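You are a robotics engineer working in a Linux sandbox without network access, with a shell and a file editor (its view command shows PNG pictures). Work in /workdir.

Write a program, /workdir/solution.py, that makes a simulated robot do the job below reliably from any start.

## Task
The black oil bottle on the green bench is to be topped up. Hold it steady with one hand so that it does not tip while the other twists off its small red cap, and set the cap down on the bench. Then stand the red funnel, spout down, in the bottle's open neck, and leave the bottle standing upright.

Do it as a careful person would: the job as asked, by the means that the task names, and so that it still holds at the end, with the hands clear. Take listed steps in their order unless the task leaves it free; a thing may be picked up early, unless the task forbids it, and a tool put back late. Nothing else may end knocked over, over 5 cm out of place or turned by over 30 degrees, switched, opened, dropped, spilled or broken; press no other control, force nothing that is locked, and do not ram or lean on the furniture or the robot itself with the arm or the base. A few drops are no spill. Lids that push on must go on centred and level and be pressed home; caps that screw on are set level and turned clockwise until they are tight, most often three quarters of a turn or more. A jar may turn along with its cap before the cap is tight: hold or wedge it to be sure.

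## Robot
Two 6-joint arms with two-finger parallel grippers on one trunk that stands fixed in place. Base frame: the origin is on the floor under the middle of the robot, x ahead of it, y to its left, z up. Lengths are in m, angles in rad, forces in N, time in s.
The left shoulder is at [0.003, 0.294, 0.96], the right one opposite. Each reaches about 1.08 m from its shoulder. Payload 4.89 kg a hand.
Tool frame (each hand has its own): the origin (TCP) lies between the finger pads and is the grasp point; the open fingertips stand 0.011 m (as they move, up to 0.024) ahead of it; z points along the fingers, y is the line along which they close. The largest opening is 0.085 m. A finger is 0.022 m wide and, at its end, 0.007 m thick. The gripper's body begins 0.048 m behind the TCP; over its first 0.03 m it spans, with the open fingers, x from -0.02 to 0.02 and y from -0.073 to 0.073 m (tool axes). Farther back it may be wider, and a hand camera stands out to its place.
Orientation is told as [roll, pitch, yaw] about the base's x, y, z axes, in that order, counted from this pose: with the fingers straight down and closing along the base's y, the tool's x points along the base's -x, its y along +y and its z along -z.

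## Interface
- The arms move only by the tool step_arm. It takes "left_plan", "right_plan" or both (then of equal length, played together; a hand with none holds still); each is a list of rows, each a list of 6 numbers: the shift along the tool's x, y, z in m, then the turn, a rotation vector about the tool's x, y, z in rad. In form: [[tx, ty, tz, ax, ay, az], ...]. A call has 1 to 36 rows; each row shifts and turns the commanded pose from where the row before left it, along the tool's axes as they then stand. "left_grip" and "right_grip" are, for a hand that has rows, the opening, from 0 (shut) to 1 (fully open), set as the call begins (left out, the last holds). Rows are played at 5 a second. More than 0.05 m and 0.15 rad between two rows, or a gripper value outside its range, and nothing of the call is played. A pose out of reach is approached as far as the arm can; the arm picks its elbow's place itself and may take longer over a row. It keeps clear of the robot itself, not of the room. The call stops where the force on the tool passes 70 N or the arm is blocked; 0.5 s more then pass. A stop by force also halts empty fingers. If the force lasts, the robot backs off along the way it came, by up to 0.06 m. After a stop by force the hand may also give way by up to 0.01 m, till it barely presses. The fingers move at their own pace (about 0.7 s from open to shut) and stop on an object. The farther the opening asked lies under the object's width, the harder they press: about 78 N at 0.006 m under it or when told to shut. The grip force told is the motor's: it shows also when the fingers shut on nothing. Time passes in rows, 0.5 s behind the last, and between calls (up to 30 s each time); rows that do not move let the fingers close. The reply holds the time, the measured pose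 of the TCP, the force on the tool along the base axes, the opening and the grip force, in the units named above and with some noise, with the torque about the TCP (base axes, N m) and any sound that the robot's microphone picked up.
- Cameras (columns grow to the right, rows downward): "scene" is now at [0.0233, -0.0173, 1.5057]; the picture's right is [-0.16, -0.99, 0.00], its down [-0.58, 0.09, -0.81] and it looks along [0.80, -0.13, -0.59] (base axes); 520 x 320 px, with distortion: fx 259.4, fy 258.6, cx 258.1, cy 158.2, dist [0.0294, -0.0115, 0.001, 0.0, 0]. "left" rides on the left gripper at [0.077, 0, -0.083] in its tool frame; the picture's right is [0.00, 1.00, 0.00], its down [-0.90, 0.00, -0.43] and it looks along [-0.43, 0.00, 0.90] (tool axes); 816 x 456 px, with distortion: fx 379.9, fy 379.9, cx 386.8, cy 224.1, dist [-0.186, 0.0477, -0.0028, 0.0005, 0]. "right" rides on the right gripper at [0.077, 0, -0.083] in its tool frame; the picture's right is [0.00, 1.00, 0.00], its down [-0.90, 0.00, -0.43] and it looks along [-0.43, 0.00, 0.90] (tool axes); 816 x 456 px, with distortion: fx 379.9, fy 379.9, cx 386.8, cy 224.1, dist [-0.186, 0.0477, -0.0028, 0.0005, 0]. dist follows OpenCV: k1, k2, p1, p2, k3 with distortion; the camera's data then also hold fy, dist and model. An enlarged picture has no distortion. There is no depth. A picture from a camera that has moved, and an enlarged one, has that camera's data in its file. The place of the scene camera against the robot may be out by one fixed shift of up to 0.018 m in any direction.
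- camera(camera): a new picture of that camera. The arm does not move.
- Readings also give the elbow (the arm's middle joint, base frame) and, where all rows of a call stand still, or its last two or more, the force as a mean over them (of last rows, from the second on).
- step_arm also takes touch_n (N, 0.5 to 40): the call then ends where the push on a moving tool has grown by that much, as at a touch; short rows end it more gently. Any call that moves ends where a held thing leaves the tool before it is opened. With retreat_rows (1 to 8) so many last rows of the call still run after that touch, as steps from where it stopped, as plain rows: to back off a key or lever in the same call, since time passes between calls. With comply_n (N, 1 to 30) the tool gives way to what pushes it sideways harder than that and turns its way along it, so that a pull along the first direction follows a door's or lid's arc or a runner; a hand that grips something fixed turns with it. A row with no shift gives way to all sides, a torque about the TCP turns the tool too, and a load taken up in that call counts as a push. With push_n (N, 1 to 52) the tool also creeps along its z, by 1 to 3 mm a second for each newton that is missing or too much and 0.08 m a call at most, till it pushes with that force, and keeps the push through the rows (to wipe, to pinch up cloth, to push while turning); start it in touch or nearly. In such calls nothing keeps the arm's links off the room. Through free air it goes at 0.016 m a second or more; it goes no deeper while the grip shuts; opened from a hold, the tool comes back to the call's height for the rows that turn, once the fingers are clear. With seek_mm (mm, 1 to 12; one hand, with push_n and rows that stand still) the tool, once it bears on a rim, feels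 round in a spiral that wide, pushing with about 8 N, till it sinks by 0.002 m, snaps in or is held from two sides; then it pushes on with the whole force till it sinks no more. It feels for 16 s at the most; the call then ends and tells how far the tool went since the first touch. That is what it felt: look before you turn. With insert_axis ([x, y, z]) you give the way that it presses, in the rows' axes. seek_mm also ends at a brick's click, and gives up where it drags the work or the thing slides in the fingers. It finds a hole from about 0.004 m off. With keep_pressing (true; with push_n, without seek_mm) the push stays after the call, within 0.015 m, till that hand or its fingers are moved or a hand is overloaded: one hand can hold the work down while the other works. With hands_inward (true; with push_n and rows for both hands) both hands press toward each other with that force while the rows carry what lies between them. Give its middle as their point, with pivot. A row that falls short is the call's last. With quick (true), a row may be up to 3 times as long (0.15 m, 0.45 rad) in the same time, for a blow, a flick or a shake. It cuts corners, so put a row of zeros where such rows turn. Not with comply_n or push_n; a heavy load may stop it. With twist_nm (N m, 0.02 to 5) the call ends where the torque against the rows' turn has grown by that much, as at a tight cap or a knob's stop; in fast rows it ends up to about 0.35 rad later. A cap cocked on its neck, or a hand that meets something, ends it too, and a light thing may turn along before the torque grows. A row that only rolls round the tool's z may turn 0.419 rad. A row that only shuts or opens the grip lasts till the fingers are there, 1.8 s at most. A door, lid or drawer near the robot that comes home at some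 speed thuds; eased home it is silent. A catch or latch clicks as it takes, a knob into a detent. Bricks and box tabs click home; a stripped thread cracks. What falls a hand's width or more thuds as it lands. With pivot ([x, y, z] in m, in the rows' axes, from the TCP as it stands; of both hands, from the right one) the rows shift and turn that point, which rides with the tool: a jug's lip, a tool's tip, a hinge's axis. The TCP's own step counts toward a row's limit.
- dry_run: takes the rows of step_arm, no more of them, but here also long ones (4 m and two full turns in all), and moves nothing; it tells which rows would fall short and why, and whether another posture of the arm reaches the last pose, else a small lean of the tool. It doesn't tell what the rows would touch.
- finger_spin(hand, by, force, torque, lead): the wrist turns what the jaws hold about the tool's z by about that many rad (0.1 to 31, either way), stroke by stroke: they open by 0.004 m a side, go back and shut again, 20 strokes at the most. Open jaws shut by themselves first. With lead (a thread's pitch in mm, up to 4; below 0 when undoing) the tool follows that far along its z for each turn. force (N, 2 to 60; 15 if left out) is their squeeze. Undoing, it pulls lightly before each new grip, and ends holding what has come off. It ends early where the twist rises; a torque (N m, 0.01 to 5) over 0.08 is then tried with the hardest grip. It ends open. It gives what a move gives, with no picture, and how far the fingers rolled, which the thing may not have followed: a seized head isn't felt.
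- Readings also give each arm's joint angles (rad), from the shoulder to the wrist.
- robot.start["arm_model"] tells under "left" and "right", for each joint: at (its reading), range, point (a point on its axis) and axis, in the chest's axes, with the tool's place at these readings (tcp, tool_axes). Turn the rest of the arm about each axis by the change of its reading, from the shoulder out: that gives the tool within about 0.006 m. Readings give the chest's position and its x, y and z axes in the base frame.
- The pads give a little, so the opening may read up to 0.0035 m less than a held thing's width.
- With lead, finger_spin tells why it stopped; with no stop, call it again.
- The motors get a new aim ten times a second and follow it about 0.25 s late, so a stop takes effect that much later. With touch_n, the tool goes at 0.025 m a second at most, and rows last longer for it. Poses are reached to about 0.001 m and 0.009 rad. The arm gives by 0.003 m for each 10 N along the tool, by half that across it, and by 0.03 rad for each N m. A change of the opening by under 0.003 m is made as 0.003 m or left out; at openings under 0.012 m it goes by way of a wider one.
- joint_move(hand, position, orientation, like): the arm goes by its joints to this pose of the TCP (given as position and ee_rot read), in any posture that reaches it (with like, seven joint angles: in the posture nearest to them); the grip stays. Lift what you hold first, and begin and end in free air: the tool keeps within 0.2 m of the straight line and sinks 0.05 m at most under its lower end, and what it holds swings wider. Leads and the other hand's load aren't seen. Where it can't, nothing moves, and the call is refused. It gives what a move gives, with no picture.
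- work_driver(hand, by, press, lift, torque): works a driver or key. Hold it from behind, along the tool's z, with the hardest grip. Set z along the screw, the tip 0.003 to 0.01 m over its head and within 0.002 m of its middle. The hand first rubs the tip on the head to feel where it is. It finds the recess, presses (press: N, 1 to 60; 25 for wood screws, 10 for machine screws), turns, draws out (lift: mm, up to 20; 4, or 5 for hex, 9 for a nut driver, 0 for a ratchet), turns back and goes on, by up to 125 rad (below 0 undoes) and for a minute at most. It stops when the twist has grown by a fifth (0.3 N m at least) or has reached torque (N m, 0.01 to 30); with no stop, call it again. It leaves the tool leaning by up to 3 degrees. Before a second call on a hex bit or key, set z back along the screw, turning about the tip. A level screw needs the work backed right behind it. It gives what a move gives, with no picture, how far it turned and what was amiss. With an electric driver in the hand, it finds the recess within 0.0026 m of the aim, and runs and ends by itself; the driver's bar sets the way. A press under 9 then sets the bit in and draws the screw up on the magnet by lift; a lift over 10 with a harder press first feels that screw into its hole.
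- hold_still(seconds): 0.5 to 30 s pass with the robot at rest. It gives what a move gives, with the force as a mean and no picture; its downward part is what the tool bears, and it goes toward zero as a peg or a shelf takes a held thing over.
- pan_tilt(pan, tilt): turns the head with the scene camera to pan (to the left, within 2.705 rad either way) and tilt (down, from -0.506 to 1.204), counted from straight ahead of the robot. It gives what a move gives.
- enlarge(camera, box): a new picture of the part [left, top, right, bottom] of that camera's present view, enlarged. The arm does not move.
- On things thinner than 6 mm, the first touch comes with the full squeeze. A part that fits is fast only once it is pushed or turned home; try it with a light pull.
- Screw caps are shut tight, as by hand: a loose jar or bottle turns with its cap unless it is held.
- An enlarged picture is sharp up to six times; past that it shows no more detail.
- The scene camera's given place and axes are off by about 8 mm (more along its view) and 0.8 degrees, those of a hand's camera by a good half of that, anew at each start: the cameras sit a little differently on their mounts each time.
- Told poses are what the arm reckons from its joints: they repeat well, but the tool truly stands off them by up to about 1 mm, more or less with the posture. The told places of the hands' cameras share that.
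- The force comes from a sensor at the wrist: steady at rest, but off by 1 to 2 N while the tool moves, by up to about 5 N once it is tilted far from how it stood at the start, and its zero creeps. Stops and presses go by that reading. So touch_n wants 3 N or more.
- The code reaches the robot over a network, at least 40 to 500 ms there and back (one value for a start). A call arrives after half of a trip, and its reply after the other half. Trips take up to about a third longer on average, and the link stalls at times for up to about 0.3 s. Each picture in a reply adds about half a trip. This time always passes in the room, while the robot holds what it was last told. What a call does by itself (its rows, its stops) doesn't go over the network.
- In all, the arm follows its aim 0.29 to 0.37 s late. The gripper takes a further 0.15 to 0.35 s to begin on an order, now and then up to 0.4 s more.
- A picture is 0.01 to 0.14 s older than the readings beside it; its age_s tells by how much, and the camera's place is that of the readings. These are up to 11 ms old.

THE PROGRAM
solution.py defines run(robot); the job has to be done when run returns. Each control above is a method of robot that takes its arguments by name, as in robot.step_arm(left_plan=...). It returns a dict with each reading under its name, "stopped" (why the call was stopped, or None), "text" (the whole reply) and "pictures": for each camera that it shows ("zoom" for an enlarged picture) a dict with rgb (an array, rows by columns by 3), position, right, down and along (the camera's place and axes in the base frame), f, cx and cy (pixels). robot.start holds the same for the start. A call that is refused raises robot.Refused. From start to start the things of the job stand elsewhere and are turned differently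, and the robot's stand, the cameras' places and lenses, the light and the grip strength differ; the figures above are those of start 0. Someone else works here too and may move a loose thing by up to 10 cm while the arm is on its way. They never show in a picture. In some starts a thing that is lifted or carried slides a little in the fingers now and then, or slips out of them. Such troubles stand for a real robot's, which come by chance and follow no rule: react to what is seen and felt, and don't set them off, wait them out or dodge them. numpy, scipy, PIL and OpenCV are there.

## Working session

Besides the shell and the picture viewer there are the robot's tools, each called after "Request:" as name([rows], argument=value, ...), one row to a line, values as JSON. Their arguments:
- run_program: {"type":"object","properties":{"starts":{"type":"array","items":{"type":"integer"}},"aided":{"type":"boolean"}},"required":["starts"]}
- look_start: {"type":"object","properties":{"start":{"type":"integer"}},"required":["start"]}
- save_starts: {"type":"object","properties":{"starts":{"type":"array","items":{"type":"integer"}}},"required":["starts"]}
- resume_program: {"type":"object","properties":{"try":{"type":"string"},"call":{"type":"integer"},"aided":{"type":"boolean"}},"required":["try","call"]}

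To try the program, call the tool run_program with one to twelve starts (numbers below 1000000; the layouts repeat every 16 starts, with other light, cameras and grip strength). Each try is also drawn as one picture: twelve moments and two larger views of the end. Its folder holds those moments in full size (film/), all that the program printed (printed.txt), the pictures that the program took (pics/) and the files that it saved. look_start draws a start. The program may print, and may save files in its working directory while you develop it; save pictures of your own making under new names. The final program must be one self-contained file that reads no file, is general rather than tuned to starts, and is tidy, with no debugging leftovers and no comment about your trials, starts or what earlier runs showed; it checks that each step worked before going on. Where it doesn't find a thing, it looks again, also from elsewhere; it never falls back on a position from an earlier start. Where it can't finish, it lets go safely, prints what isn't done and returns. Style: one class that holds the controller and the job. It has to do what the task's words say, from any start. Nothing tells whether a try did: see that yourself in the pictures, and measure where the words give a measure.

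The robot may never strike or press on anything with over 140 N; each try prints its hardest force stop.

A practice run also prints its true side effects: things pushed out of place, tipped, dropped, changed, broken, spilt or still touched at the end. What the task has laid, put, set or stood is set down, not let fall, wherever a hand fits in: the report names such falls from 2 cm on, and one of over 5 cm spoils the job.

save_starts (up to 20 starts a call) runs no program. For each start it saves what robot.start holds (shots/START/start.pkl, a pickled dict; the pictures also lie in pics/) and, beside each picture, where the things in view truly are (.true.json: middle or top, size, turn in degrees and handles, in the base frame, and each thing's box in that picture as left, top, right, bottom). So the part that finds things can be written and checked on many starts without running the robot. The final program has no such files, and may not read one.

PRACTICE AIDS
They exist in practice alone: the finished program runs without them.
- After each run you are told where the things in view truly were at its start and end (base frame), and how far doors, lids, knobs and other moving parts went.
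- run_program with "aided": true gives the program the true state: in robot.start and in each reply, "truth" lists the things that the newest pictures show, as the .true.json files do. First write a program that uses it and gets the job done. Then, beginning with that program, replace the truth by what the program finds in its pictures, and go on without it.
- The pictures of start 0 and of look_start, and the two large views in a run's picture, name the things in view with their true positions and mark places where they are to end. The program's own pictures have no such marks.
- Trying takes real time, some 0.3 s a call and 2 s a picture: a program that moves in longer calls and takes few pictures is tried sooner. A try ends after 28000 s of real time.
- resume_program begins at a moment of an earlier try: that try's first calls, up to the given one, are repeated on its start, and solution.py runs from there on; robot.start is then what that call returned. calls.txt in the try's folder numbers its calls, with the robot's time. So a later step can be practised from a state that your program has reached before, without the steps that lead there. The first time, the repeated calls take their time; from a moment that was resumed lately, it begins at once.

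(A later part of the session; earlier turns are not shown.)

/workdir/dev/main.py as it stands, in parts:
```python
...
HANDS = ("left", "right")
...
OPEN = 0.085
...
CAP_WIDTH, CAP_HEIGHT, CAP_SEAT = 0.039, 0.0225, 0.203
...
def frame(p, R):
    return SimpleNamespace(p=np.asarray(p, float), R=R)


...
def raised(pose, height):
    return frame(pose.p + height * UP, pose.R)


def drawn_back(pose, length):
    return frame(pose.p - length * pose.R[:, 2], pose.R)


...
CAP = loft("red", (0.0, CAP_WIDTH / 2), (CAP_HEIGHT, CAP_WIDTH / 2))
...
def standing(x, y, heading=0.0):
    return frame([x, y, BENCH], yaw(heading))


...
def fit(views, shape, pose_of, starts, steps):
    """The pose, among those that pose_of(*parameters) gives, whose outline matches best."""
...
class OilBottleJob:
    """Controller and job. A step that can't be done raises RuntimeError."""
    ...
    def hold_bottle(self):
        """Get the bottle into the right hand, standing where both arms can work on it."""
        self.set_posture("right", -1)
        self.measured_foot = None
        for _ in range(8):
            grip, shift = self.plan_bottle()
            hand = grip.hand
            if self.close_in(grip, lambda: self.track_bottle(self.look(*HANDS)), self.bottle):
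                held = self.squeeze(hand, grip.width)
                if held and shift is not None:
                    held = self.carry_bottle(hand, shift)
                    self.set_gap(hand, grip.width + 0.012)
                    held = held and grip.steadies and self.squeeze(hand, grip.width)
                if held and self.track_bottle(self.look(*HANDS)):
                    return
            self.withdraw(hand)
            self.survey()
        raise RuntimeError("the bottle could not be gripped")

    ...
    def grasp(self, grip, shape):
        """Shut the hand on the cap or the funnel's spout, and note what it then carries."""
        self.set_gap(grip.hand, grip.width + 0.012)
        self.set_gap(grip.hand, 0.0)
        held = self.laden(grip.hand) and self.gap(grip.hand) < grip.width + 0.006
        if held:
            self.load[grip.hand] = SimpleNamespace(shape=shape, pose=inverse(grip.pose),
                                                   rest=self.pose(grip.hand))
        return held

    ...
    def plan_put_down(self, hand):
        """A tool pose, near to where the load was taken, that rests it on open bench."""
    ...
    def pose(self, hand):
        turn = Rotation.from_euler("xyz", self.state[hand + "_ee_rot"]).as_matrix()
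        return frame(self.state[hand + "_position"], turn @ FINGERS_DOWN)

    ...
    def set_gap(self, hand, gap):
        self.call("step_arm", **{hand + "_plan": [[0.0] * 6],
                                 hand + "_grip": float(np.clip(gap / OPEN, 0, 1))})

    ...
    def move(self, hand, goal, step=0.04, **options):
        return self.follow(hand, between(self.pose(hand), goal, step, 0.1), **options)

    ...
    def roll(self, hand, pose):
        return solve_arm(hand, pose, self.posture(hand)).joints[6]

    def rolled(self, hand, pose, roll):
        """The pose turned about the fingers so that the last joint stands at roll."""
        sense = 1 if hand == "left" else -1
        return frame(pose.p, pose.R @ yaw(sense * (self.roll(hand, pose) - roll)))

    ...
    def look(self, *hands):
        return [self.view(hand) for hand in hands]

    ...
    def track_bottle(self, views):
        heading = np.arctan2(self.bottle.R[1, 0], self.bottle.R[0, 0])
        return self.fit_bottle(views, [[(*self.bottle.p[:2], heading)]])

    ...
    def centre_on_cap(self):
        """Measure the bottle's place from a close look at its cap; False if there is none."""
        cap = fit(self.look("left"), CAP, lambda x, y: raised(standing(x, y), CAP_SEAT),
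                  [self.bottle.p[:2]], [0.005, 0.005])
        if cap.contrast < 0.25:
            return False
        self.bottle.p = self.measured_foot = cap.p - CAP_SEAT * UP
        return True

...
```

```bash
cd /workdir
cut -c1-190 runs/023_start13/log.txt
```

```text
  0    0.0  prepare
  2    2.1   travel -> True left [0.552 0.24  1.351] hd -6 dip 68 q [ 0.09 -0.08  0.    1.24  1.53  1.57 -0.01]
  2    2.1   set_posture right -1
  4    5.2    travel -> True right [ 0.484 -0.225  1.244] hd 67 dip 29 q [-0.41 -0.44  0.    1.97  1.52  0.5  -0.01]
  5    7.3    . joint_move right  [ 0.484 -0.225  1.476] gap 0.0853 0.1 F [0.8, -4.4, 1.2]  way[0.829,0.052,0.961]t0 lid[0.829,0.052,1.065]t0 fun[0.9,-0.222,0.912]t0
  7   13.1    travel -> True right [ 0.488 -0.246  1.294] hd 6 dip 27 q [ 0.09 -0.24  0.    1.5  -0.78 -1.56 -0.  ]
  8   13.1   calibrate -> left [-6.638  1.324 -4.527]
  9   13.1   calibrate -> right [-3.625 -3.35   0.198]
  9   13.1   survey
 11   13.1    find_bottle -> [0.826 0.049 0.85 ] c=0.71/0.72 err [-3.  -3.4] yaw -3.2
 11   13.1    find_funnel -> [ 0.897 -0.215  0.85 ] c=0.85/0.91 err radial -2.5 axial -0.5 tilt 0/0
 11   13.1  hold_bottle
 11   13.1   set_posture right -1
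 11   13.1   plan_bottle -> (right [-0.02  0.    0.1 ] hd 0 dip -0, (-0.050, 0.040, 0.000))
 11   13.1   close_in right [-0.02  0.    0.1 ] hd 0 dip -0 .. [0.826 0.049 0.85 ] hd 0 dip -90
 13   20.1    travel -> True right [ 0.76  -0.086  0.95 ] hd 64 dip -0 q [-0.03  0.7   0.    1.5   0.64 -0.42  0.  ]
 15   20.1    track_bottle -> [0.826 0.05  0.85 ] c=0.68/0.73 err [-2.8 -2.2] yaw 2.7
 18   22.2    track_bottle -> [0.827 0.051 0.85 ] c=0.67/0.71 err [-2.3 -0.9] yaw 3.5
 21   24.2    track_bottle -> [0.827 0.051 0.85 ] c=0.63/0.69 err [-2.2 -1.4] yaw 2.2
 22   25.8   close_in -> True
 23   27.1   . step_arm right grip 61 [0.82  0.032 0.951] gap 0.0612 0.0 F [0.1, -3.1, 1.2]  way[0.829,0.052,0.961]t0 lid[0.829,0.052,1.065]t0 fun[0.9,-0.222,0.912]t0
 24   28.7   . step_arm right grip 47 [0.82  0.031 0.951] gap 0.0548 62.9 F [0.4, -2.6, 2.5]  way[0.829,0.052,0.962]t0 lid[0.829,0.052,1.066]t0 fun[0.9,-0.222,0.912]t0
 24   28.7   carry_bottle right (-0.050, 0.040, 0.000)
 27   33.8     . step_arm right  [0.771 0.072 0.951] gap 0.0548 62.6 F [0.3, -2.2, -2.2] stopped in row 5 (right hand): the force on the tool changed by as much as was asked way[0.779,0.093,
 27   33.8    follow -> SHORT right by [0.1 0.2 3.8] rot 0.00
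 27   33.8   carry_bottle -> True
 28   35.2   . step_arm right grip 68 [0.771 0.072 0.951] gap 0.0684 0.1 F [0.1, -3.0, 1.6]  way[0.779,0.092,0.961]t0 lid[0.779,0.092,1.065]t0 fun[0.9,-0.222,0.912]t0
 29   36.6   . step_arm right grip 61 [0.771 0.072 0.951] gap 0.0612 0.1 F [0.1, -3.2, 1.6]  way[0.779,0.092,0.961]t0 lid[0.779,0.092,1.065]t0 fun[0.9,-0.222,0.912]t0
 30   38.5   . step_arm right grip 47 [0.77  0.071 0.951] gap 0.0548 63.1 F [-0.5, -1.4, 2.5]  way[0.779,0.093,0.962]t0 lid[0.779,0.093,1.066]t0 fun[0.9,-0.222,0.912]t0
 32   38.5   track_bottle -> [0.787 0.081 0.85 ] c=0.47/0.65 err [  8.5 -11.7] yaw -22.4
 32   38.5  twist_cap_off
 34   41.9   travel -> True left [0.787 0.081 1.117] hd -25 dip 90 q [ 0.27  0.84  0.    0.44  1.27  1.57 -0.17]
 35   41.9   centre_on_cap -> [0.778 0.093 0.85 ] way[0.779,0.093,0.962]t0 lid[0.779,0.093,1.066]t0 fun[0.9,-0.222,0.912]t0
 36   44.8    . step_arm left  [0.778 0.093 1.074] gap 0.0853 0.0 F [-0.1, -0.3, 0.2]  way[0.779,0.093,0.962]t0 lid[0.779,0.093,1.066]t0 fun[0.9,-0.222,0.912]t0
 37   44.8   centre_on_cap -> [0.779 0.093 0.85 ] way[0.779,0.093,0.962]t0 lid[0.779,0.093,1.066]t0 fun[0.9,-0.222,0.912]t0
 38   46.0    . step_arm left  [0.779 0.093 1.074] gap 0.0853 0.1 F [0.0, -0.2, -0.1]  way[0.779,0.093,0.962]t0 lid[0.779,0.093,1.066]t0 fun[0.9,-0.222,0.912]t0
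 39   71.1   . finger_spin left  [0.779 0.094 1.083] gap 0.0397 67.0 F [-0.2, 0.2, -0.5] it has come off its thread and is still held way[0.779,0.093,0.962]t0 lid[0.779,0.093,1.073]t0 fun[0.
 40   73.2    . step_arm left  [0.779 0.093 1.119] gap 0.0397 66.5 F [-0.1, -0.2, -0.6]  way[0.779,0.093,0.962]t0 lid[0.779,0.093,1.109]t0 fun[0.9,-0.222,0.912]t0
 40   73.2  set_cap_down
 40   73.2   put_down left
 40   73.2    plan_put_down -> [0.819 0.274 0.872] hd -45 dip 90
 42   77.0    travel -> True left [0.819 0.274 0.917] hd -45 dip 90 q [0.02 0.74 0.   1.13 1.87 1.57 2.37]
 43   80.5     . step_arm left  [0.819 0.274 0.873] gap 0.0397 66.3 F [0.2, -0.4, 1.2] stopped in row 14 (left hand): the force on the tool changed by as much as was asked way[0.779,0.093,0.
 43   80.5    follow -> SHORT left by [-0.2  0.4 20. ] rot 0.00
 44   81.9    . step_arm left grip 48 [0.819 0.274 0.873] gap 0.0481 0.1 F [0.1, -0.3, 0.2]  way[0.779,0.093,0.962]t0 lid[0.819,0.272,0.861]t0 fun[0.9,-0.222,0.912]t0
 45   83.5    . step_arm left grip 85 [0.819 0.274 0.873] gap 0.0853 0.1 F [0.2, -0.4, 0.0]  way[0.779,0.093,0.962]t0 lid[0.819,0.272,0.861]t0 fun[0.9,-0.222,0.912]t0
 46   85.5   put_down -> True
 47   87.0   . step_arm right grip 85 [0.77  0.071 0.951] gap 0.0853 0.1 F [0.4, -3.2, 1.4]  way[0.779,0.093,0.961]t0 lid[0.819,0.272,0.861]t0 fun[0.9,-0.222,0.912]t0
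 49   89.0   track_cap -> [0.82  0.272 0.85 ] 0.92 way[0.779,0.093,0.961]t0 lid[0.819,0.272,0.861]t0 fun[0.9,-0.222,0.912]t0
 49   89.0  seat_funnel
 49   89.0   survey
 51   92.6    travel -> True right [ 0.488 -0.246  1.294] hd 6 dip 27 q [ 0.07 -0.24  0.    1.5  -0.79 -1.54 -0.02]
 53   97.9    travel -> True left [0.552 0.24  1.351] hd -6 dip 68 q [ 0.09 -0.09  0.    1.25  1.54  1.57 -0.01]
 55   97.9    find_bottle -> [0.778 0.092 0.85 ] c=0.71/0.71 err [-0.7 -0.8] yaw -2.5
 55   97.9    find_funnel -> [ 0.896 -0.216  0.85 ] c=0.85/0.91 err radial -3.1 axial -0.5 tilt 0/0
 55   97.9   set_posture right -1
 55   97.9   plan_funnel_grip -> right [-0.008 -0.001  0.09 ] hd 7 dip 6
 55   97.9   watch_neck [0.77  0.094 1.087] hd 0 dip -6
 57  103.7    travel -> True left [0.748 0.248 1.295] hd -90 dip 60 q [-0.12  0.6   0.    0.44  0.96  1.05 -1.71]
 58  103.7   watch_neck -> ..
 58  103.7   close_in right [-0.008 -0.001  0.09 ] hd 7 dip 6 .. [ 0.896 -0.216  0.85 ] hd 0 dip -90
 60  107.9    travel -> True right [ 0.76  -0.234  0.953] hd 7 dip 6 q [ 0.04  0.46  0.    1.85  0.64 -1.48 -0.01]
 61  107.9    track_funnel -> [ 0.903 -0.212  0.85 ] c=0.86/0.94 err radial 0.5 axial -0.5 tilt 0/0
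 63  109.5    track_funnel -> [ 0.902 -0.212  0.85 ] c=0.89/0.96 err radial 0.2 axial -0.5 tilt 0/0
 65  111.2    track_funnel -> [ 0.903 -0.212  0.85 ] c=0.94/0.99 err radial 0.4 axial -0.5 tilt 0/0
 66  112.4   close_in -> True
 67  114.0    . step_arm right grip 30 [ 0.894 -0.213  0.94 ] gap 0.0296 0.0 F [-0.2, -4.5, -0.7]  way[0.779,0.093,0.961]t0 lid[0.819,0.272,0.861]t0 fun[0.9,-0.222,0.912]t0
 68  115.6    . step_arm right grip 0 [ 0.894 -0.213  0.94 ] gap 0.0177 66.7 F [-0.1, -4.4, -0.6]  way[0.779,0.093,0.961]t0 lid[0.819,0.272,0.861]t0 fun[0.9,-0.223,0.913]t0
 68  115.6   grasp -> True
 68  115.6   turn_over [0.77  0.094 1.087] hd 0 dip -6
 68  115.6    plan_put_down -> [ 0.894 -0.213  0.94 ] hd 7 dip 6
 71  123.1    travel -> True right [ 0.894 -0.213  1.02 ] hd 7 dip 6 q [ 0.07  0.65  0.    1.33  0.31 -1.51  2.55]
 71  123.1   turn_over -> True
 71  123.1   insert_funnel [0.77  0.094 1.087] hd 0 dip -6 ..
 73  127.5    travel -> True right [0.691 0.094 1.119] hd 0 dip -6 q [ 0.71  0.61  0.    1.25  0.43 -2.28  2.99]
 74  127.5     track_bottle -> [0.779 0.093 0.85 ] c=0.69/0.71 err [ 0.  -0.2] yaw 4.4
 74  127.5    track_insertion -> True tip [36.444  0.     0.666] [0.697 0.1   1.207] c=0.00/0.00 err radial -1.0 axial -0.6 tilt 177/176
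 76  129.4    travel -> True right [0.774 0.095 1.128] hd 0 dip -6 q [ 0.63  0.74  0.    1.01  0.32 -2.2   3.  ]
 77  129.4     track_bottle -> [0.779 0.093 0.85 ] c=0.70/0.72 err [-0.1 -0.3] yaw 4.3
 77  129.4    track_insertion -> True tip [37.314 -0.     1.197] [0.779 0.101 1.216] c=0.00/0.00 err radial -1.8 axial -0.8 tilt 177/176
 79  133.3     . step_arm right  [0.774 0.094 1.088] gap 0.0177 66.5 F [0.6, -5.0, -1.5]  way[0.779,0.093,0.961]t0 lid[0.819,0.272,0.861]t0 fun[0.779,0.105,1.114]t176
 80  133.3     track_bottle -> [0.78  0.092 0.85 ] c=0.71/0.75 err [ 0.8 -0.5] yaw 8.6
 80  133.3    track_insertion -> True tip [37.067 -0.     2.089] [0.779 0.1   1.176] c=0.00/0.00 err radial -1.0 axial -1.2 tilt 176/176
 80  133.3    spout_is_in_neck -> True
 81  135.4    . step_arm right grip 21 [0.774 0.094 1.087] gap 0.0212 0.4 F [0.7, -5.0, -1.7]  way[0.779,0.093,0.961]t0 lid[0.819,0.272,0.861]t0 fun[0.776,0.104,1.106]t174
 82  136.6    . step_arm right grip 27 [0.774 0.094 1.087] gap 0.0273 0.1 F [0.4, -5.0, -1.6]  way[0.779,0.093,0.961]t0 lid[0.819,0.272,0.861]t0 fun[0.775,0.104,1.101]t171
 83  138.0    . step_arm right grip 35 [0.774 0.094 1.087] gap 0.0357 0.1 F [0.6, -5.1, -1.5]  way[0.779,0.093,0.961]t0 lid[0.819,0.272,0.861]t0 fun[0.773,0.104,1.096]t173
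 84  139.4    . step_arm right grip 45 [0.774 0.094 1.087] gap 0.0455 1.0 F [0.6, -5.2, -1.4]  way[0.779,0.093,0.961]t0 lid[0.819,0.272,0.861]t0 fun[0.772,0.102,1.088]t171
 85  140.8    . step_arm right grip 55 [0.774 0.094 1.087] gap 0.0557 0.3 F [0.4, -5.2, -1.6]  way[0.779,0.093,0.961]t0 lid[0.819,0.272,0.861]t0 fun[0.773,0.102,1.081]t171
 86  142.1    . step_arm right grip 65 [0.774 0.094 1.088] gap 0.0655 0.0 F [0.3, -5.4, -1.2]  way[0.779,0.093,0.961]t0 lid[0.819,0.272,0.861]t0 fun[0.777,0.102,1.077]t175
 87  143.5    . step_arm right grip 75 [0.774 0.094 1.088] gap 0.0757 0.1 F [0.5, -5.2, -1.1]  way[0.779,0.093,0.961]t0 lid[0.819,0.272,0.861]t0 fun[0.777,0.102,1.077]t175
 88  144.9    . step_arm right grip 85 [0.774 0.094 1.088] gap 0.0853 0.0 F [0.7, -5.1, -1.1]  way[0.779,0.093,0.961]t0 lid[0.819,0.272,0.861]t0 fun[0.777,0.102,1.077]t175
 88  144.9   insert_funnel -> True
 89  146.8   survey
 91  153.4    travel -> True right [ 0.488 -0.246  1.294] hd 6 dip 27 q [ 0.09 -0.24  0.    1.5  -0.79 -1.56 -0.01]
 93  157.6    travel -> True left [0.552 0.24  1.351] hd -6 dip 68 q [ 0.09 -0.08  0.    1.24  1.53  1.56 -0.01]
 95  157.6    find_bottle -> [0.778 0.092 0.85 ] c=0.67/0.68 err [-0.8 -0.8] yaw -2.7
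 95  157.6    find_funnel -> [0.772 0.095 1.142] c=0.76/0.95 err radial -0.2 axial 2.0 tilt 174/175
 95  157.6  END way[0.779,0.093,0.961]t0 lid[0.819,0.272,0.861]t0 fun[0.777,0.102,1.077]t175
```

```bash
cd /workdir; python3 - <<'EOF'
s=open('dev/main.py').read()
old='''                if held and self.track_bottle(self.look(*HANDS)):
                    return
'''
new='''                if held:
                    return
'''
assert old in s; s=s.replace(old,new)
old='''        cap = fit(self.look("left"), CAP, lambda x, y: raised(standing(x, y), CAP_SEAT),
                  [self.bottle.p[:2]], [0.005, 0.005])
'''
new='''        starts = [self.bottle.p[:2] + along * self.bottle.R[:2, 0] for along in (-0.02, 0.0, 0.02)]
        cap = fit(self.look("left"), CAP, lambda x, y: raised(standing(x, y), CAP_SEAT), starts,
                  [0.005, 0.005])
'''
assert old in s; s=s.replace(old,new)
open('dev/main.py','w').write(s)
EOF
cat > dev/sab.py <<'EOF'


# ---- test only: let the funnel fall on purpose during its first turn ----
_turn_over = OilBottleJob.turn_over
def turn_over(self, goal):
    done = _turn_over(self, goal)
    if done and not hasattr(self, 'fell'):
        self.fell = True; r = np.random.default_rng(int(self.state['t'] * 10))
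        P = self.pose('right'); q = np.sign(self.roll('right', P)) * r.uniform(2.0, 2.9)
        self.move('right', self.rolled('right', P, q)); self.set_gap('right', OPEN)
        P = self.pose('right'); self.move('right', drawn_back(P, 0.1))
        return False
    return done
OilBottleJob.turn_over = turn_over
EOF
cat dev/main.py dev/sab.py dev/wrap.py > solution.py
```

```text
(no output)
```

Request:
run_program(starts=[0,2,4,9,12,15], aided=true)

```text
start 0: the program ran to its end; ended at 259 s after 124 calls; force stops 0; side effects: none; picture: runs/031_start0/film.png
truly, at the start (base frame, m): way oil bottle middle [0.859, 0.113, 0.961], turned -140.0 degrees; funnel middle [0.856, -0.252, 0.912], turned 109.0 degrees
truly, at the end (base frame, m): way oil bottle middle [0.799, 0.132, 0.961], turned -139.0 degrees; funnel middle [0.805, 0.125, 1.077], turned -49.0 degrees
truly, parts that move: marker power switch turns from 0 (shut) to 90 (open) degrees: 0 at the start, 0 to 0 on the way, 0 at the end; marker head slides from 0 (shut) to 95 (open) mm: 0 at the start, 0 to 0 on the way, 0 at the end; marker start button slides from 0 (shut) to 3 (open) mm: -0 at the start, -0 to -0 on the way, -0 at the end
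Done: the cap is on the bench and the funnel stands in the upright bottle.

start 2: the program ran to its end; ended at 233 s after 137 calls; force stops 0; side effects: none; picture: runs/031_start2/film.png
truly, at the start (base frame, m): way oil bottle middle [0.835, 0.134, 0.961], turned 179.0 degrees; funnel middle [0.769, -0.233, 0.912], turned 58.0 degrees
truly, at the end (base frame, m): way oil bottle middle [0.805, 0.155, 0.961], turned -169.0 degrees; funnel middle [0.807, 0.165, 1.077], turned 78.0 degrees
truly, parts that move: tapping slide slides from 0 (shut) to 63 (open) mm: 0 at the start, 0 to 0 on the way, 0 at the end
Done: the cap is on the bench and the funnel stands in the upright bottle.

start 4: the program ran to its end; ended at 247 s after 155 calls; force stops 0; side effects: none; picture: runs/031_start4/film.png
truly, at the start (base frame, m): way oil bottle middle [0.808, 0.342, 0.961], turned -85.0 degrees; funnel middle [0.739, -0.12, 0.912], turned -122.0 degrees
truly, at the end (base frame, m): way oil bottle middle [0.73, 0.323, 0.961], turned -97.0 degrees; funnel middle [0.731, 0.333, 1.078], turned 83.0 degrees
truly, parts that move: press ram slides from 0 (shut) to 70 (open) mm: -0 at the start, -0 to -0 on the way, -0 at the end
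Done: the cap is on the bench and the funnel stands in the upright bottle.

start 9: the program ran to its end; ended at 210 s after 124 calls; force stops 0; side effects: none; picture: runs/031_start9/film.png
truly, at the start (base frame, m): way oil bottle middle [0.843, 0.122, 0.961], turned 42.0 degrees; funnel middle [0.899, -0.243, 0.912], turned 127.0 degrees
truly, at the end (base frame, m): way oil bottle middle [0.824, 0.202, 0.961], turned 42.0 degrees; funnel middle [0.83, 0.209, 1.076], turned 42.0 degrees
Done: the cap is on the bench and the funnel stands in the upright bottle.

start 12: the program ran to its end; ended at 197 s after 137 calls; force stops 0; side effects: none; picture: runs/031_start12/film.png
truly, at the start (base frame, m): way oil bottle middle [0.868, 0.068, 0.961], turned 170.0 degrees; funnel middle [0.822, -0.076, 0.912], turned -52.0 degrees
truly, at the end (base frame, m): way oil bottle middle [0.774, 0.104, 0.961], turned -169.0 degrees; funnel middle [0.766, 0.11, 1.077], turned 142.0 degrees
truly, parts that move: tapping fixture clamp arm turns from 0 (shut) to 85 (open) degrees: 85 at the start, 85 to 85 on the way, 85 at the end; tapping fixture toggle clamp turns from 0 (shut) to 85 (open) degrees: 85 at the start, 85 to 85 on the way, 85 at the end; tapping slide slides from 0 (shut) to 63 (open) mm: 0 at the start, 0 to 0 on the way, 0 at the end; marker head slides from 0 (shut) to 95 (open) mm: 0 at the start, 0 to 0 on the way, 0 at the end
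Done: the cap is on the bench and the funnel stands in the upright bottle.

start 15: the program ran to its end; ended at 233 s after 145 calls; force stops 0; side effects: none; picture: runs/031_start15/film.png
truly, at the start (base frame, m): way oil bottle middle [0.769, 0.306, 0.961], turned -123.0 degrees; funnel middle [0.839, -0.296, 0.912], turned -76.0 degrees; lid middle [0.769, 0.306, 1.065], turned -123.0 degrees
truly, at the end (base frame, m): way oil bottle middle [0.769, 0.306, 0.961], turned -123.0 degrees; funnel middle [0.774, 0.316, 1.078], turned 56.0 degrees
truly, parts that move: marker head slides from 0 (shut) to 95 (open) mm: 0 at the start, 0 to 0 on the way, 0 at the end; marker power switch turns from 0 (shut) to 90 (open) degrees: 0 at the start, 0 to 0 on the way, 0 at the end; marker start button slides from 0 (shut) to 3 (open) mm: -0 at the start, -0 to -0 on the way, -0 at the end
Done: the cap is on the bench and the funnel stands in the upright bottle.
```

```bash
cd /workdir; for s in 0 2 4 9 12 15; do echo == $s; sed -n '/turn_over -> False/,$p' runs/031_start$s/log.txt | grep -E 'find_funnel|track_funnel|plan_funnel|grasp|track_insertion|put_down ->|spout_is|RAISED|refuses|SHORT|set_posture|watch_neck \[' | cut -c1-170 | head -24; done
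```

```text
== 0
 73  159.6   put_down -> False
 79  168.3    find_funnel -> [ 0.916 -0.404  0.903] c=0.87/0.90 err radial -1.9 axial -6.6 tilt 112/113
 79  168.3   set_posture right 1
 84  184.0   plan_funnel_grip -> right [ 0.011 -0.001  0.085] hd 172 dip -17
 84  184.0   watch_neck [0.789 0.134 1.093] hd 0 dip 17
 90  195.8    track_funnel -> [ 0.918 -0.413  0.903] c=0.86/0.88 err radial -1.4 axial 0.4 tilt 112/113
 92  198.4    track_funnel -> [ 0.918 -0.411  0.903] c=0.80/0.92 err radial -1.2 axial -0.8 tilt 112/113
 94  201.0    track_funnel -> [ 0.917 -0.411  0.903] c=0.88/0.97 err radial -1.7 axial -0.9 tilt 112/113
 97  207.2   grasp -> True
 97  207.2    plan_put_down -> [ 0.903 -0.392  0.882] hd -56 dip 81
103  221.2    track_insertion -> True tip [34.922 -0.    22.887] [0.724 0.135 1.242] c=0.00/0.00 err radial -1.3 axial -1.3 tilt 180/179
106  224.4    track_insertion -> True tip [34.68  -0.    24.938] [0.799 0.132 1.218] c=0.00/0.00 err radial -1.3 axial -1.3 tilt 178/179
109  229.8    track_insertion -> True tip [35.375  0.    24.203] [0.803 0.134 1.177] c=0.00/0.00 err radial -2.1 axial -2.3 tilt 178/178
109  229.8    spout_is_in_neck -> True
124  256.6    find_funnel -> [0.808 0.136 1.139] c=0.76/0.92 err radial -0.9 axial -0.6 tilt 175/173
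== 2
 90  159.4   put_down -> False
 96  167.7    find_funnel -> [ 0.767 -0.455  0.85 ] c=0.92/0.93 err radial -1.7 axial -0.5 tilt 0/0
 96  167.7   set_posture right -1
 96  167.7   plan_funnel_grip -> right [-0.008  0.002  0.09 ] hd -15 dip 6
 96  167.7   watch_neck [0.803 0.149 1.087] hd 69 dip -6
102  176.1    track_funnel -> [ 0.764 -0.455  0.85 ] c=0.96/0.98 err radial 0.2 axial -0.5 tilt 0/0
104  178.2    track_funnel -> [ 0.765 -0.455  0.85 ] c=0.93/0.95 err radial -0.1 axial -0.5 tilt 0/0
106  180.3    track_funnel -> [ 0.766 -0.456  0.85 ] c=0.91/0.97 err radial -1.5 axial -0.5 tilt 0/0
109  185.7   grasp -> True
109  185.7    plan_put_down -> [ 0.759 -0.454  0.94 ] hd -15 dip 6
115  198.6    track_insertion -> True tip [35.659 -0.     4.655] [0.777 0.083 1.207] c=0.00/0.00 err radial -1.8 axial -0.4 tilt 180/180
118  201.0    track_insertion -> True tip [36.016 -0.     4.79 ] [0.805 0.156 1.217] c=0.00/0.00 err radial -2.2 axial -0.3 tilt 180/180
121  205.6    track_insertion -> True tip [35.971 -0.     4.941] [0.806 0.155 1.177] c=0.00/0.00 err radial -1.3 axial -0.4 tilt 180/180
121  205.6    spout_is_in_neck -> True
137  232.4    find_funnel -> [0.804 0.157 1.138] c=0.79/0.94 err radial -1.3 axial -1.8 tilt 179/179
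== 4
109  180.6   put_down -> False
115  188.3    find_funnel -> [ 0.816 -0.141  0.85 ] c=0.90/0.92 err radial 2.4 axial -0.5 tilt 0/0
115  188.3   set_posture right -1
115  188.3   plan_funnel_grip -> right [-0.008 -0.001  0.09 ] hd 7 dip 6
115  188.3   watch_neck [0.733 0.316 1.087] hd 74 dip -6
121  196.2    track_funnel -> [ 0.817 -0.144  0.85 ] c=0.87/0.89 err radial -0.1 axial -0.5 tilt 0/0
123  198.0    track_funnel -> [ 0.817 -0.144  0.85 ] c=0.87/0.93 err radial 0.2 axial -0.5 tilt 0/0
125  199.8    track_funnel -> [ 0.818 -0.145  0.85 ] c=0.81/0.97 err radial -1.2 axial -0.5 tilt 0/0
128  205.0   grasp -> True
128  205.0    plan_put_down -> [ 0.81  -0.146  0.94 ] hd 8 dip 6
134  216.6    track_insertion -> True tip [30.512 -0.    -2.1  ] [0.717 0.248 1.214] c=0.00/0.00 err radial -0.2 axial -1.6 tilt 174/175
137  218.7    track_insertion -> True tip [30.418 -0.    -2.836] [0.751 0.331 1.222] c=0.00/0.00 err radial -0.2 axial -0.9 tilt 170/170
140  222.8    track_insertion -> True tip [27.038 -0.    -4.934] [0.751 0.334 1.183] c=0.00/0.00 err radial -0.5 axial -2.1 tilt 169/168
140  222.8    spout_is_in_neck -> True
155  245.8    find_funnel -> [0.738 0.319 1.134] c=0.78/0.96 err radial -0.5 axial -4.8 tilt 173/172
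== 9
 73  128.9   put_down -> False
 79  136.3    find_funnel -> [ 0.807 -0.212  0.903] c=0.91/0.95 err radial -2.2 axial -1.7 tilt 112/113
 79  136.3   set_posture right 1
 84  149.3   plan_funnel_grip -> right [0.011 0.001 0.085] hd -172 dip -17
 84  149.3   watch_neck [0.812 0.201 1.093] hd 6 dip 17
 90  160.1    track_funnel -> [ 0.807 -0.208  0.903] c=0.98/0.99 err radial -0.8 axial 0.5 tilt 112/113
 92  161.8    track_funnel -> [ 0.807 -0.209  0.903] c=0.92/0.99 err radial -1.1 axial -0.3 tilt 112/113
 94  163.6    track_funnel -> [ 0.807 -0.208  0.903] c=0.89/0.96 err radial -1.3 axial 0.2 tilt 112/113
 97  168.5   grasp -> True
 97  168.5    plan_put_down -> [ 0.841 -0.147  0.882] hd 98 dip 81
103  180.4    track_insertion -> True tip [37.48  -0.    20.779] [0.743 0.194 1.24 ] c=0.00/0.00 err radial 0.9 axial -1.4 tilt 179/179
106  182.4    track_insertion -> True tip [37.473 -0.    21.949] [0.824 0.202 1.215] c=0.00/0.00 err radial -0.1 axial -1.2 tilt 179/179
109  186.4    track_insertion -> True tip [38.075 -0.    21.409] [0.823 0.202 1.176] c=0.00/0.00 err radial 0.9 axial -2.8 tilt 180/180
109  186.4    spout_is_in_neck -> True
124  208.9    find_funnel -> [0.825 0.202 1.141] c=0.77/0.92 err radial -0.2 axial 2.5 tilt 179/172
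== 12
 90  137.7   put_down -> False
 96  143.8    find_funnel -> [ 0.866 -0.169  0.85 ] c=0.86/0.93 err radial -0.1 axial -0.5 tilt 0/0
 96  143.8   set_posture right -1
 96  143.8   plan_funnel_grip -> right [-0.008 -0.001  0.09 ] hd 7 dip 6
 96  143.8   watch_neck [0.772 0.097 1.087] hd 69 dip -6
102  150.7    track_funnel -> [ 0.864 -0.171  0.85 ] c=0.86/0.94 err radial -1.1 axial -0.5 tilt 0/0
104  152.2    track_funnel -> [ 0.863 -0.171  0.85 ] c=0.88/0.97 err radial -0.7 axial -0.5 tilt 0/0
106  153.6    track_funnel -> [ 0.864 -0.171  0.85 ] c=0.85/0.97 err radial -1.3 axial -0.5 tilt 0/0
109  157.6   grasp -> True
109  157.6    plan_put_down -> [ 0.855 -0.172  0.94 ] hd 8 dip 6
115  168.6    track_insertion -> True tip [36.383  0.     4.757] [0.746 0.031 1.209] c=0.00/0.00 err radial 0.2 axial -2.0 tilt 180/180
118  170.2    track_insertion -> True tip [36.555  0.     6.014] [0.772 0.104 1.218] c=0.00/0.00 err radial -0.6 axial -1.9 tilt 179/179
121  173.7    track_insertion -> True tip [36.819  0.     3.192] [0.774 0.104 1.176] c=0.00/0.00 err radial 0.5 axial -1.9 tilt 179/179
121  173.7    spout_is_in_neck -> True
137  196.8    find_funnel -> [0.772 0.106 1.142] c=0.82/0.96 err radial -0.1 axial 1.9 tilt 178/179
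== 15
 67  117.0   put_down -> False
 73  124.5    find_funnel -> [ 0.878 -0.401  0.85 ] c=0.83/0.92 err radial -1.2 axial 6.5 tilt 0/6
 73  124.5   set_posture right -1
 73  124.5   plan_funnel_grip -> right [-0.008  0.001  0.09 ] hd -8 dip 6
 73  124.5   watch_neck [0.764 0.298 1.087] hd 63 dip -6
 79  132.4    track_funnel -> [ 0.882 -0.405  0.85 ] c=0.85/0.95 err radial -6.6 axial 6.5 tilt 0/6
 81  134.0    track_funnel -> [ 0.881 -0.406  0.85 ] c=0.73/0.94 err radial -5.9 axial 6.5 tilt 0/6
 83  135.6    track_funnel -> [ 0.89  -0.408  0.85 ] c=0.65/0.96 err radial -5.1 axial 6.5 tilt 0/6
 86  140.2   grasp -> True
 86  140.2    plan_put_down -> [ 0.862 -0.427  0.94 ] hd -8 dip 6
 92  153.2    track_insertion -> True tip [ 41.677   0.    -15.98 ] [0.729 0.226 1.2  ] c=0.00/0.00 err radial -1.5 axial -1.7 tilt 174/173
 92  153.2    plan_put_down -> [ 0.862 -0.427  0.94 ] hd -8 dip 6
 97  168.1    follow -> SHORT right by [ 0.1  0.1 18.7] rot 0.01
 99  171.2   put_down -> True
105  177.0    find_funnel -> [ 0.852 -0.421  0.85 ] c=0.90/0.94 err radial 4.6 axial -0.5 tilt 0/0
105  177.0   set_posture right -1
105  177.0   plan_funnel_grip -> right [-0.008  0.001  0.09 ] hd -8 dip 6
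105  177.0   watch_neck [0.764 0.299 1.087] hd 63 dip -6
111  184.9    track_funnel -> [ 0.855 -0.425  0.85 ] c=0.96/0.96 err radial 0.6 axial -0.5 tilt 0/0
113  186.4    track_funnel -> [ 0.855 -0.426  0.85 ] c=0.94/0.94 err radial 0.3 axial -0.5 tilt 0/0
115  188.0    track_funnel -> [ 0.857 -0.427  0.85 ] c=0.95/0.97 err radial -1.7 axial -0.5 tilt 0/0
118  192.5   grasp -> True
118  192.5    plan_put_down -> [ 0.849 -0.426  0.941] hd -8 dip 5
124  205.5    track_insertion -> True tip [36.367  0.     4.261] [0.733 0.231 1.209] c=0.00/0.00 err radial -1.3 axial -1.3 tilt 177/176
```

```bash
cd /workdir; grep -h END runs/02[023]_*/log.txt runs/031_*/log.txt | grep -o 'fun\[.*' | awk -F't' '{printf "%s ", $NF}'; echo; cat > dev/sab2.py <<'EOF'


# ---- test only: let the cap fall on purpose on its way to the bench ----
_put_down = OilBottleJob.put_down
def put_down(self, hand):
    if hand == 'left' and not hasattr(self, 'fell'):
        self.fell = True; r = np.random.default_rng(int(self.state['t'] * 10))
        P = self.pose('left'); S = self.plan_put_down('left'); k = r.uniform(0.25, 0.9)
        self.move('left', frame([*(P.p + k * (S.p - P.p))[:2], P.p[2]], P.R)); self.set_gap('left', 0.06); self.set_gap('left', 0.0)
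    return _put_down(self, hand)
OilBottleJob.put_down = put_down
EOF
cat dev/main.py dev/sab2.py dev/wrap.py > solution.py
```

```text
173 171 0 0 171 174 179 113 177 177 171 173 172 178 175 9 174 175 174 175 173 179 172 179 172 172 
```

Request:
run_program(starts=[1,3,8,10,13,14], aided=true)

```text
start 1: the program ran to its end; ended at 154 s after 99 calls; force stops 0; side effects: way oil bottle/cap on the floor; way oil bottle/cap was dropped, not set down; picture: runs/032_start1/film.png
truly, at the start (base frame, m): way oil bottle middle [0.769, 0.174, 0.961], turned -153.0 degrees; funnel middle [0.84, -0.201, 0.912], turned -94.0 degrees; lid middle [0.769, 0.174, 1.065], turned -153.0 degrees
truly, at the end (base frame, m): way oil bottle middle [0.769, 0.174, 0.961], turned -153.0 degrees; funnel middle [0.76, 0.171, 1.078], turned -166.0 degrees
The cap slipped out and rests on the bench where no hand gets at it.
Done: the cap is on the bench and the funnel stands in the upright bottle.

start 3: the program ran to its end; ended at 128 s after 87 calls; force stops 0; side effects: way oil bottle/cap on the floor; picture: runs/032_start3/film.png
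truly, at the start (base frame, m): way oil bottle middle [0.95, 0.07, 0.961], turned -135.0 degrees; funnel middle [0.842, -0.092, 0.912], turned 171.0 degrees
truly, at the end (base frame, m): way oil bottle middle [0.834, 0.229, 0.961], turned -124.0 degrees; funnel middle [0.842, -0.092, 0.912], turned 171.0 degrees
truly, parts that move: tapping fixture clamp arm turns from 0 (shut) to 85 (open) degrees: 85 at the start, 85 to 85 on the way, 85 at the end; tapping fixture toggle clamp turns from 0 (shut) to 85 (open) degrees: 85 at the start, 85 to 85 on the way, 85 at the end; tapping slide slides from 0 (shut) to 63 (open) mm: 0 at the start, 0 to 0 on the way, 0 at the end
Not done: set the cap down, stand the funnel in the neck (the cap is not to be seen).

start 8: the program ran to its end; ended at 110 s after 69 calls; force stops 0; side effects: way oil bottle/cap on the floor; picture: runs/032_start8/film.png
truly, at the start (base frame, m): way oil bottle middle [0.823, 0.001, 0.961], turned 66.0 degrees; funnel middle [0.883, -0.296, 0.912], turned -167.0 degrees
truly, at the end (base frame, m): way oil bottle middle [0.816, 0.196, 0.961], turned 73.0 degrees; funnel middle [0.883, -0.296, 0.912], turned -167.0 degrees
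Not done: set the cap down, stand the funnel in the neck (the cap is not to be seen).

start 10: the program ran to its end; ended at 207 s after 131 calls; force stops 0; side effects: none; picture: runs/032_start10/film.png
truly, at the start (base frame, m): way oil bottle middle [0.789, 0.069, 0.961], turned 106.0 degrees; funnel middle [0.964, -0.041, 0.912], turned 67.0 degrees
truly, at the end (base frame, m): way oil bottle middle [0.773, 0.069, 0.961], turned 64.0 degrees; funnel middle [0.78, 0.061, 1.078], turned -51.0 degrees
truly, parts that move: tapping fixture toggle clamp turns from 0 (shut) to 85 (open) degrees: 85 at the start, 85 to 85 on the way, 85 at the end; tapping fixture clamp arm turns from 0 (shut) to 85 (open) degrees: 85 at the start, 85 to 85 on the way, 85 at the end; tapping slide slides from 0 (shut) to 63 (open) mm: 0 at the start, 0 to 0 on the way, 0 at the end; tapping crank turns from 0 (shut) to 360 (open) degrees: 0 at the start, 0 to 0 on the way, 0 at the end; marker head slides from 0 (shut) to 95 (open) mm: 0 at the start, 0 to 0 on the way, 0 at the end
Done: the cap is on the bench and the funnel stands in the upright bottle.

start 13: the program ran to its end; ended at 111 s after 70 calls; force stops 0; side effects: none; picture: runs/032_start13/film.png
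truly, at the start (base frame, m): way oil bottle middle [0.829, 0.052, 0.961], turned -113.0 degrees; funnel middle [0.9, -0.222, 0.912], turned -97.0 degrees
truly, at the end (base frame, m): way oil bottle middle [0.778, 0.094, 0.961], turned -111.0 degrees; funnel middle [0.9, -0.222, 0.912], turned -97.0 degrees
Not done: set the cap down, stand the funnel in the neck (the cap is not to be seen).

start 14: the program ran to its end; ended at 148 s after 87 calls; force stops 0; side effects: way oil bottle/cap on the floor; picture: runs/032_start14/film.png
truly, at the start (base frame, m): way oil bottle middle [0.785, 0.316, 0.961], turned 83.0 degrees; funnel middle [0.822, -0.121, 0.912], turned -12.0 degrees; lid middle [0.785, 0.316, 1.065], turned 83.0 degrees
truly, at the end (base frame, m): way oil bottle middle [0.824, 0.238, 0.961], turned 57.0 degrees; funnel middle [0.822, -0.121, 0.912], turned -12.0 degrees
Not done: set the cap down, stand the funnel in the neck (the cap is not to be seen).
```

```bash
cd /workdir; for s in 1 13 10; do echo == $s; sed -n '/set_cap_down/,/seat_funnel/p' runs/032_start$s/log.txt | cut -c1-215 | head -42; done
```

```text
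== 1
 32   64.6  set_cap_down
 32   64.6   put_down left
 32   64.6    plan_put_down -> [0.79  0.334 0.872] hd -40 dip 90
 34   67.6    . step_arm left grip 60 [0.78  0.259 1.118] gap 0.0597 0.1 F [-0.4, -0.1, -0.1]  way[0.769,0.174,0.962]t0 lid[0.781,0.258,1.109]t1 fun[0.84,-0.201,0.912]t0
 35   69.6    . step_arm left grip 0 [0.78  0.259 1.118] gap 0.0 48.1 F [-0.5, 0.2, -0.2]  way[0.769,0.174,0.962]t0 lid[0.781,0.258,1.109]t1 fun[0.84,-0.201,0.912]t0
 36   71.0    . step_arm left grip 8 [0.78  0.259 1.118] gap 0.0082 0.0 F [-0.6, 0.0, -0.3]  way[0.769,0.174,0.962]t0 lid[0.781,0.258,1.109]t1 fun[0.84,-0.201,0.912]t0
 37   72.9    . step_arm left grip 85 [0.78  0.259 1.118] gap 0.085 0.0 F [-0.4, -0.1, 0.2]  way[0.769,0.174,0.962]t0 lid[0.781,0.258,1.109]t1 fun[0.84,-0.201,0.912]t0
 38   74.9   put_down -> False
 39   76.5   . step_arm right grip 85 [0.75  0.164 0.951] gap 0.085 0.0 F [-4.7, 1.7, 5.4]  way[0.769,0.174,0.961]t0 lid[0.781,0.258,1.109]t1 fun[0.84,-0.201,0.912]t0
 42   81.9   travel -> True right [ 0.488 -0.246  1.294] hd 6 dip 27 q [ 0.08 -0.24  0.    1.5  -0.79 -1.55 -0.01]
 44   87.7   travel -> True left [0.552 0.24  1.351] hd -6 dip 68 q [ 0.09 -0.08  0.    1.24  1.54  1.57 -0.01]
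 46   87.7   find_cap -> None None way[0.769,0.174,0.961]t0 lid[0.781,0.258,1.109]t1 fun[0.84,-0.201,0.912]t0
 48   90.2   travel -> True right [ 0.538 -0.416  1.244] hd 6 dip 27 q [-0.6  -0.25  0.    1.65 -0.76 -0.96 -0.36]
 50   92.1   travel -> True left [0.602 0.41  1.301] hd -6 dip 68 q [-0.3  -0.09  0.    1.38  1.64  1.43 -0.37]
 52   92.1   find_cap -> [ 1.258 -0.009  0.85 ] 0.65 way[0.769,0.174,0.961]t0 lid[0.781,0.258,1.109]t1 fun[0.84,-0.201,0.912]t0
 52   92.1  seat_funnel
== 13
 38   73.3  set_cap_down
 38   73.3   put_down left
 38   73.3    plan_put_down -> [0.898 0.234 0.872] hd 45 dip 90
 40   76.0    . step_arm left grip 60 [0.812 0.133 1.119] gap 0.06 0.1 F [-0.3, 0.0, 0.1]  way[0.778,0.094,0.962]t0 lid[0.855,0.041,0.861]t180 fun[0.9,-0.222,0.912]t0
 41   77.8    . step_arm left grip 0 [0.812 0.133 1.119] gap 0.0 49.7 F [-0.5, -0.1, -0.2]  way[0.778,0.094,0.962]t0 lid[0.855,0.041,0.861]t180 fun[0.9,-0.222,0.912]t0
 42   79.4    . step_arm left grip 8 [0.812 0.133 1.119] gap 0.0081 0.1 F [-0.2, 0.1, 0.2]  way[0.778,0.094,0.962]t0 lid[0.855,0.041,0.861]t180 fun[0.9,-0.222,0.912]t0
 43   81.3    . step_arm left grip 85 [0.811 0.133 1.119] gap 0.0853 0.2 F [-0.3, 0.0, -0.1]  way[0.778,0.094,0.962]t0 lid[0.855,0.041,0.861]t180 fun[0.9,-0.222,0.912]t0
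 44   82.9     ! out of reach, approached as far as the arm can: row 3 (row 3: joint 3 at its end (1 is at the shoulder); short by 0.019 m and 0.0 rad) right_position: [0.7695, 
 44   82.9    follow -> SHORT left by [ -0.19    1.012 -73.799] rot 0.01
 44   82.9   put_down -> False
 45   84.5   . step_arm right grip 85 [0.769 0.071 0.95 ] gap 0.0853 0.0 F [0.4, -3.1, 1.1]  way[0.778,0.094,0.961]t0 lid[0.855,0.041,0.861]t180 fun[0.9,-0.222,0.912]t0
 48   90.2   travel -> True right [ 0.488 -0.246  1.294] hd 6 dip 27 q [ 0.08 -0.24  0.    1.5  -0.79 -1.56 -0.01]
 50   96.0   travel -> True left [0.552 0.24  1.351] hd -6 dip 68 q [ 0.09 -0.08  0.    1.25  1.54  1.57 -0.01]
 52   96.0   find_cap -> None None way[0.778,0.094,0.961]t0 lid[0.855,0.041,0.861]t180 fun[0.9,-0.222,0.912]t0
 54   98.5   travel -> True right [ 0.538 -0.416  1.244] hd 6 dip 27 q [-0.6  -0.25  0.    1.65 -0.76 -0.96 -0.37]
 56  100.4   travel -> True left [0.602 0.41  1.301] hd -6 dip 68 q [-0.3  -0.09  0.    1.37  1.63  1.43 -0.38]
 58  100.4   find_cap -> None None way[0.778,0.094,0.961]t0 lid[0.855,0.041,0.861]t180 fun[0.9,-0.222,0.912]t0
 60  103.1   travel -> True right [ 0.558 -0.176  1.234] hd 6 dip 27 q [ 0.29 -0.01  0.    1.46 -0.61 -1.74  0.09]
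 62  105.4   travel -> True left [0.622 0.17  1.291] hd -6 dip 68 q [0.22 0.1  0.   1.23 1.7  1.61 0.11]
 64  105.4   find_cap -> None None way[0.778,0.094,0.961]t0 lid[0.855,0.041,0.861]t180 fun[0.9,-0.222,0.912]t0
 66  108.1   travel -> True right [ 0.438 -0.346  1.344] hd 6 dip 27 q [-0.58 -0.43  0.    1.49 -1.1  -0.97 -0.36]
 68  110.2   travel -> True left [0.502 0.34  1.401] hd -6 dip 68 q [-0.18 -0.21  0.    1.2   1.36  1.47 -0.26]
 70  110.2   find_cap -> None None way[0.778,0.094,0.961]t0 lid[0.855,0.041,0.861]t180 fun[0.9,-0.222,0.912]t0
 70  110.2   set_cap_down RAISED RuntimeError('the cap is not to be seen')
 70  110.2  let_go
 70  110.2  END way[0.778,0.094,0.961]t0 lid[0.855,0.041,0.861]t180 fun[0.9,-0.222,0.912]t0
== 10
 55   94.0  set_cap_down
 55   94.0   put_down left
 55   94.0    plan_put_down -> [0.792 0.248 0.872] hd 118 dip 89
 57   97.1    . step_arm left grip 60 [0.783 0.171 1.117] gap 0.06 0.0 F [-0.3, -1.0, -0.3]  way[0.773,0.069,0.962]t0 lid[0.784,0.171,0.861]t0 fun[0.964,-0.041,0.912]t0
 58   98.8    . step_arm left grip 0 [0.783 0.171 1.117] gap 0.0 46.3 F [-0.3, -1.0, -0.3]  way[0.773,0.069,0.962]t0 lid[0.784,0.17,0.861]t0 fun[0.964,-0.041,0.912]t0
 59  100.2    . step_arm left grip 8 [0.783 0.171 1.117] gap 0.008 0.2 F [-0.2, -0.9, -0.7]  way[0.773,0.069,0.962]t0 lid[0.784,0.17,0.861]t0 fun[0.964,-0.041,0.912]t0
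 60  102.3    . step_arm left grip 85 [0.783 0.171 1.118] gap 0.0852 0.0 F [-0.5, -0.9, -0.5]  way[0.773,0.069,0.962]t0 lid[0.784,0.17,0.861]t0 fun[0.964,-0.041,0.912]t0
 61  104.5     ! out of reach, approached as far as the arm can: row 6 (row 6: joint 3 at its end (1 is at the shoulder); short by 0.019 m and 0.0 rad) right_position: [0.7611, 
 61  104.5    follow -> SHORT left by [ -0.634   0.356 -19.392] rot 0.00
 61  104.5   put_down -> False
 62  105.8   . step_arm right grip 85 [0.761 0.047 0.95 ] gap 0.0848 0.1 F [1.1, -1.2, -3.0]  way[0.773,0.069,0.961]t0 lid[0.784,0.17,0.861]t0 fun[0.964,-0.041,0.912]t0
 65  111.0   travel -> True right [ 0.488 -0.246  1.294] hd 6 dip 27 q [ 0.09 -0.24  0.    1.5  -0.78 -1.56 -0.01]
 67  116.6   travel -> True left [0.552 0.24  1.351] hd -6 dip 68 q [ 0.09 -0.09  0.    1.25  1.54  1.57 -0.01]
 69  116.6   find_cap -> [0.784 0.17  0.85 ] 0.85 way[0.773,0.069,0.961]t0 lid[0.784,0.17,0.861]t0 fun[0.964,-0.041,0.912]t0
 69  116.6   plan_cap_grip -> left [0.    0.    0.027] hd -86 dip 69
 69  116.6   close_in left [0.    0.    0.027] hd -86 dip 69 .. [0.784 0.17  0.85 ] hd 0 dip -90
 71  121.2    travel -> True left [0.781 0.217 0.998] hd -86 dip 69 q [-0.03  0.57  0.    1.24  1.83  1.2  -1.52]
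 72  121.2    track_cap -> [0.783 0.169 0.85 ] 0.97 way[0.773,0.069,0.961]t0 lid[0.784,0.17,0.861]t0 fun[0.964,-0.041,0.912]t0
 74  122.9    track_cap -> [0.783 0.17  0.85 ] 0.96 way[0.773,0.069,0.961]t0 lid[0.784,0.17,0.861]t0 fun[0.964,-0.041,0.912]t0
 76  124.6    track_cap -> [0.783 0.169 0.85 ] 0.94 way[0.773,0.069,0.961]t0 lid[0.784,0.17,0.861]t0 fun[0.964,-0.041,0.912]t0
 77  125.8   close_in -> True
 78  127.2    . step_arm left grip 51 [0.784 0.17  0.877] gap 0.0512 0.2 F [0.4, -0.9, 1.1]  way[0.773,0.069,0.961]t0 lid[0.784,0.17,0.861]t0 fun[0.964,-0.041,0.912]t0
 79  129.4    . step_arm left grip 0 [0.784 0.17  0.877] gap 0.0392 59.5 F [0.4, -0.8, 1.0]  way[0.773,0.069,0.961]t0 lid[0.784,0.17,0.861]t0 fun[0.964,-0.041,0.912]t0
 79  129.4   grasp -> True
 80  131.5    . step_arm left  [0.784 0.17  0.912] gap 0.0392 59.0 F [0.5, -0.8, 0.9]  way[0.773,0.069,0.961]t0 lid[0.784,0.17,0.896]t0 fun[0.964,-0.041,0.912]t0
 80  131.5   put_down left
 80  131.5    plan_put_down -> [0.804 0.21  0.872] hd -86 dip 69
 82  132.9    travel -> True left [0.804 0.21  0.917] hd -86 dip 69 q [-0.02  0.69  0.    1.26  1.98  1.2  -1.51]
 83  136.1     . step_arm left  [0.804 0.21  0.877] gap 0.0392 59.9 F [0.6, -1.0, 1.3] stopped in row 13 (left hand): the force on the tool changed by as much as was asked way[0.773,0.069,0.961]t0 lid[0.804,0.21,0.8
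 83  136.1    follow -> SHORT left by [ 0.2 -0.3 24.8] rot 0.00
 84  137.5    . step_arm left grip 47 [0.804 0.21  0.877] gap 0.048 0.0 F [0.4, -0.8, 1.3]  way[0.773,0.069,0.961]t0 lid[0.804,0.21,0.861]t0 fun[0.964,-0.041,0.912]t0
 85  139.0    . step_arm left grip 85 [0.804 0.21  0.877] gap 0.0848 0.1 F [0.7, -0.7, 1.5]  way[0.773,0.069,0.961]t0 lid[0.804,0.21,0.861]t0 fun[0.964,-0.041,0.912]t0
 86  141.0   put_down -> True
 87  141.0   track_cap -> [0.804 0.21  0.85 ] 0.93 way[0.773,0.069,0.961]t0 lid[0.804,0.21,0.861]t0 fun[0.964,-0.041,0.912]t0
 87  141.0  seat_funnel
```

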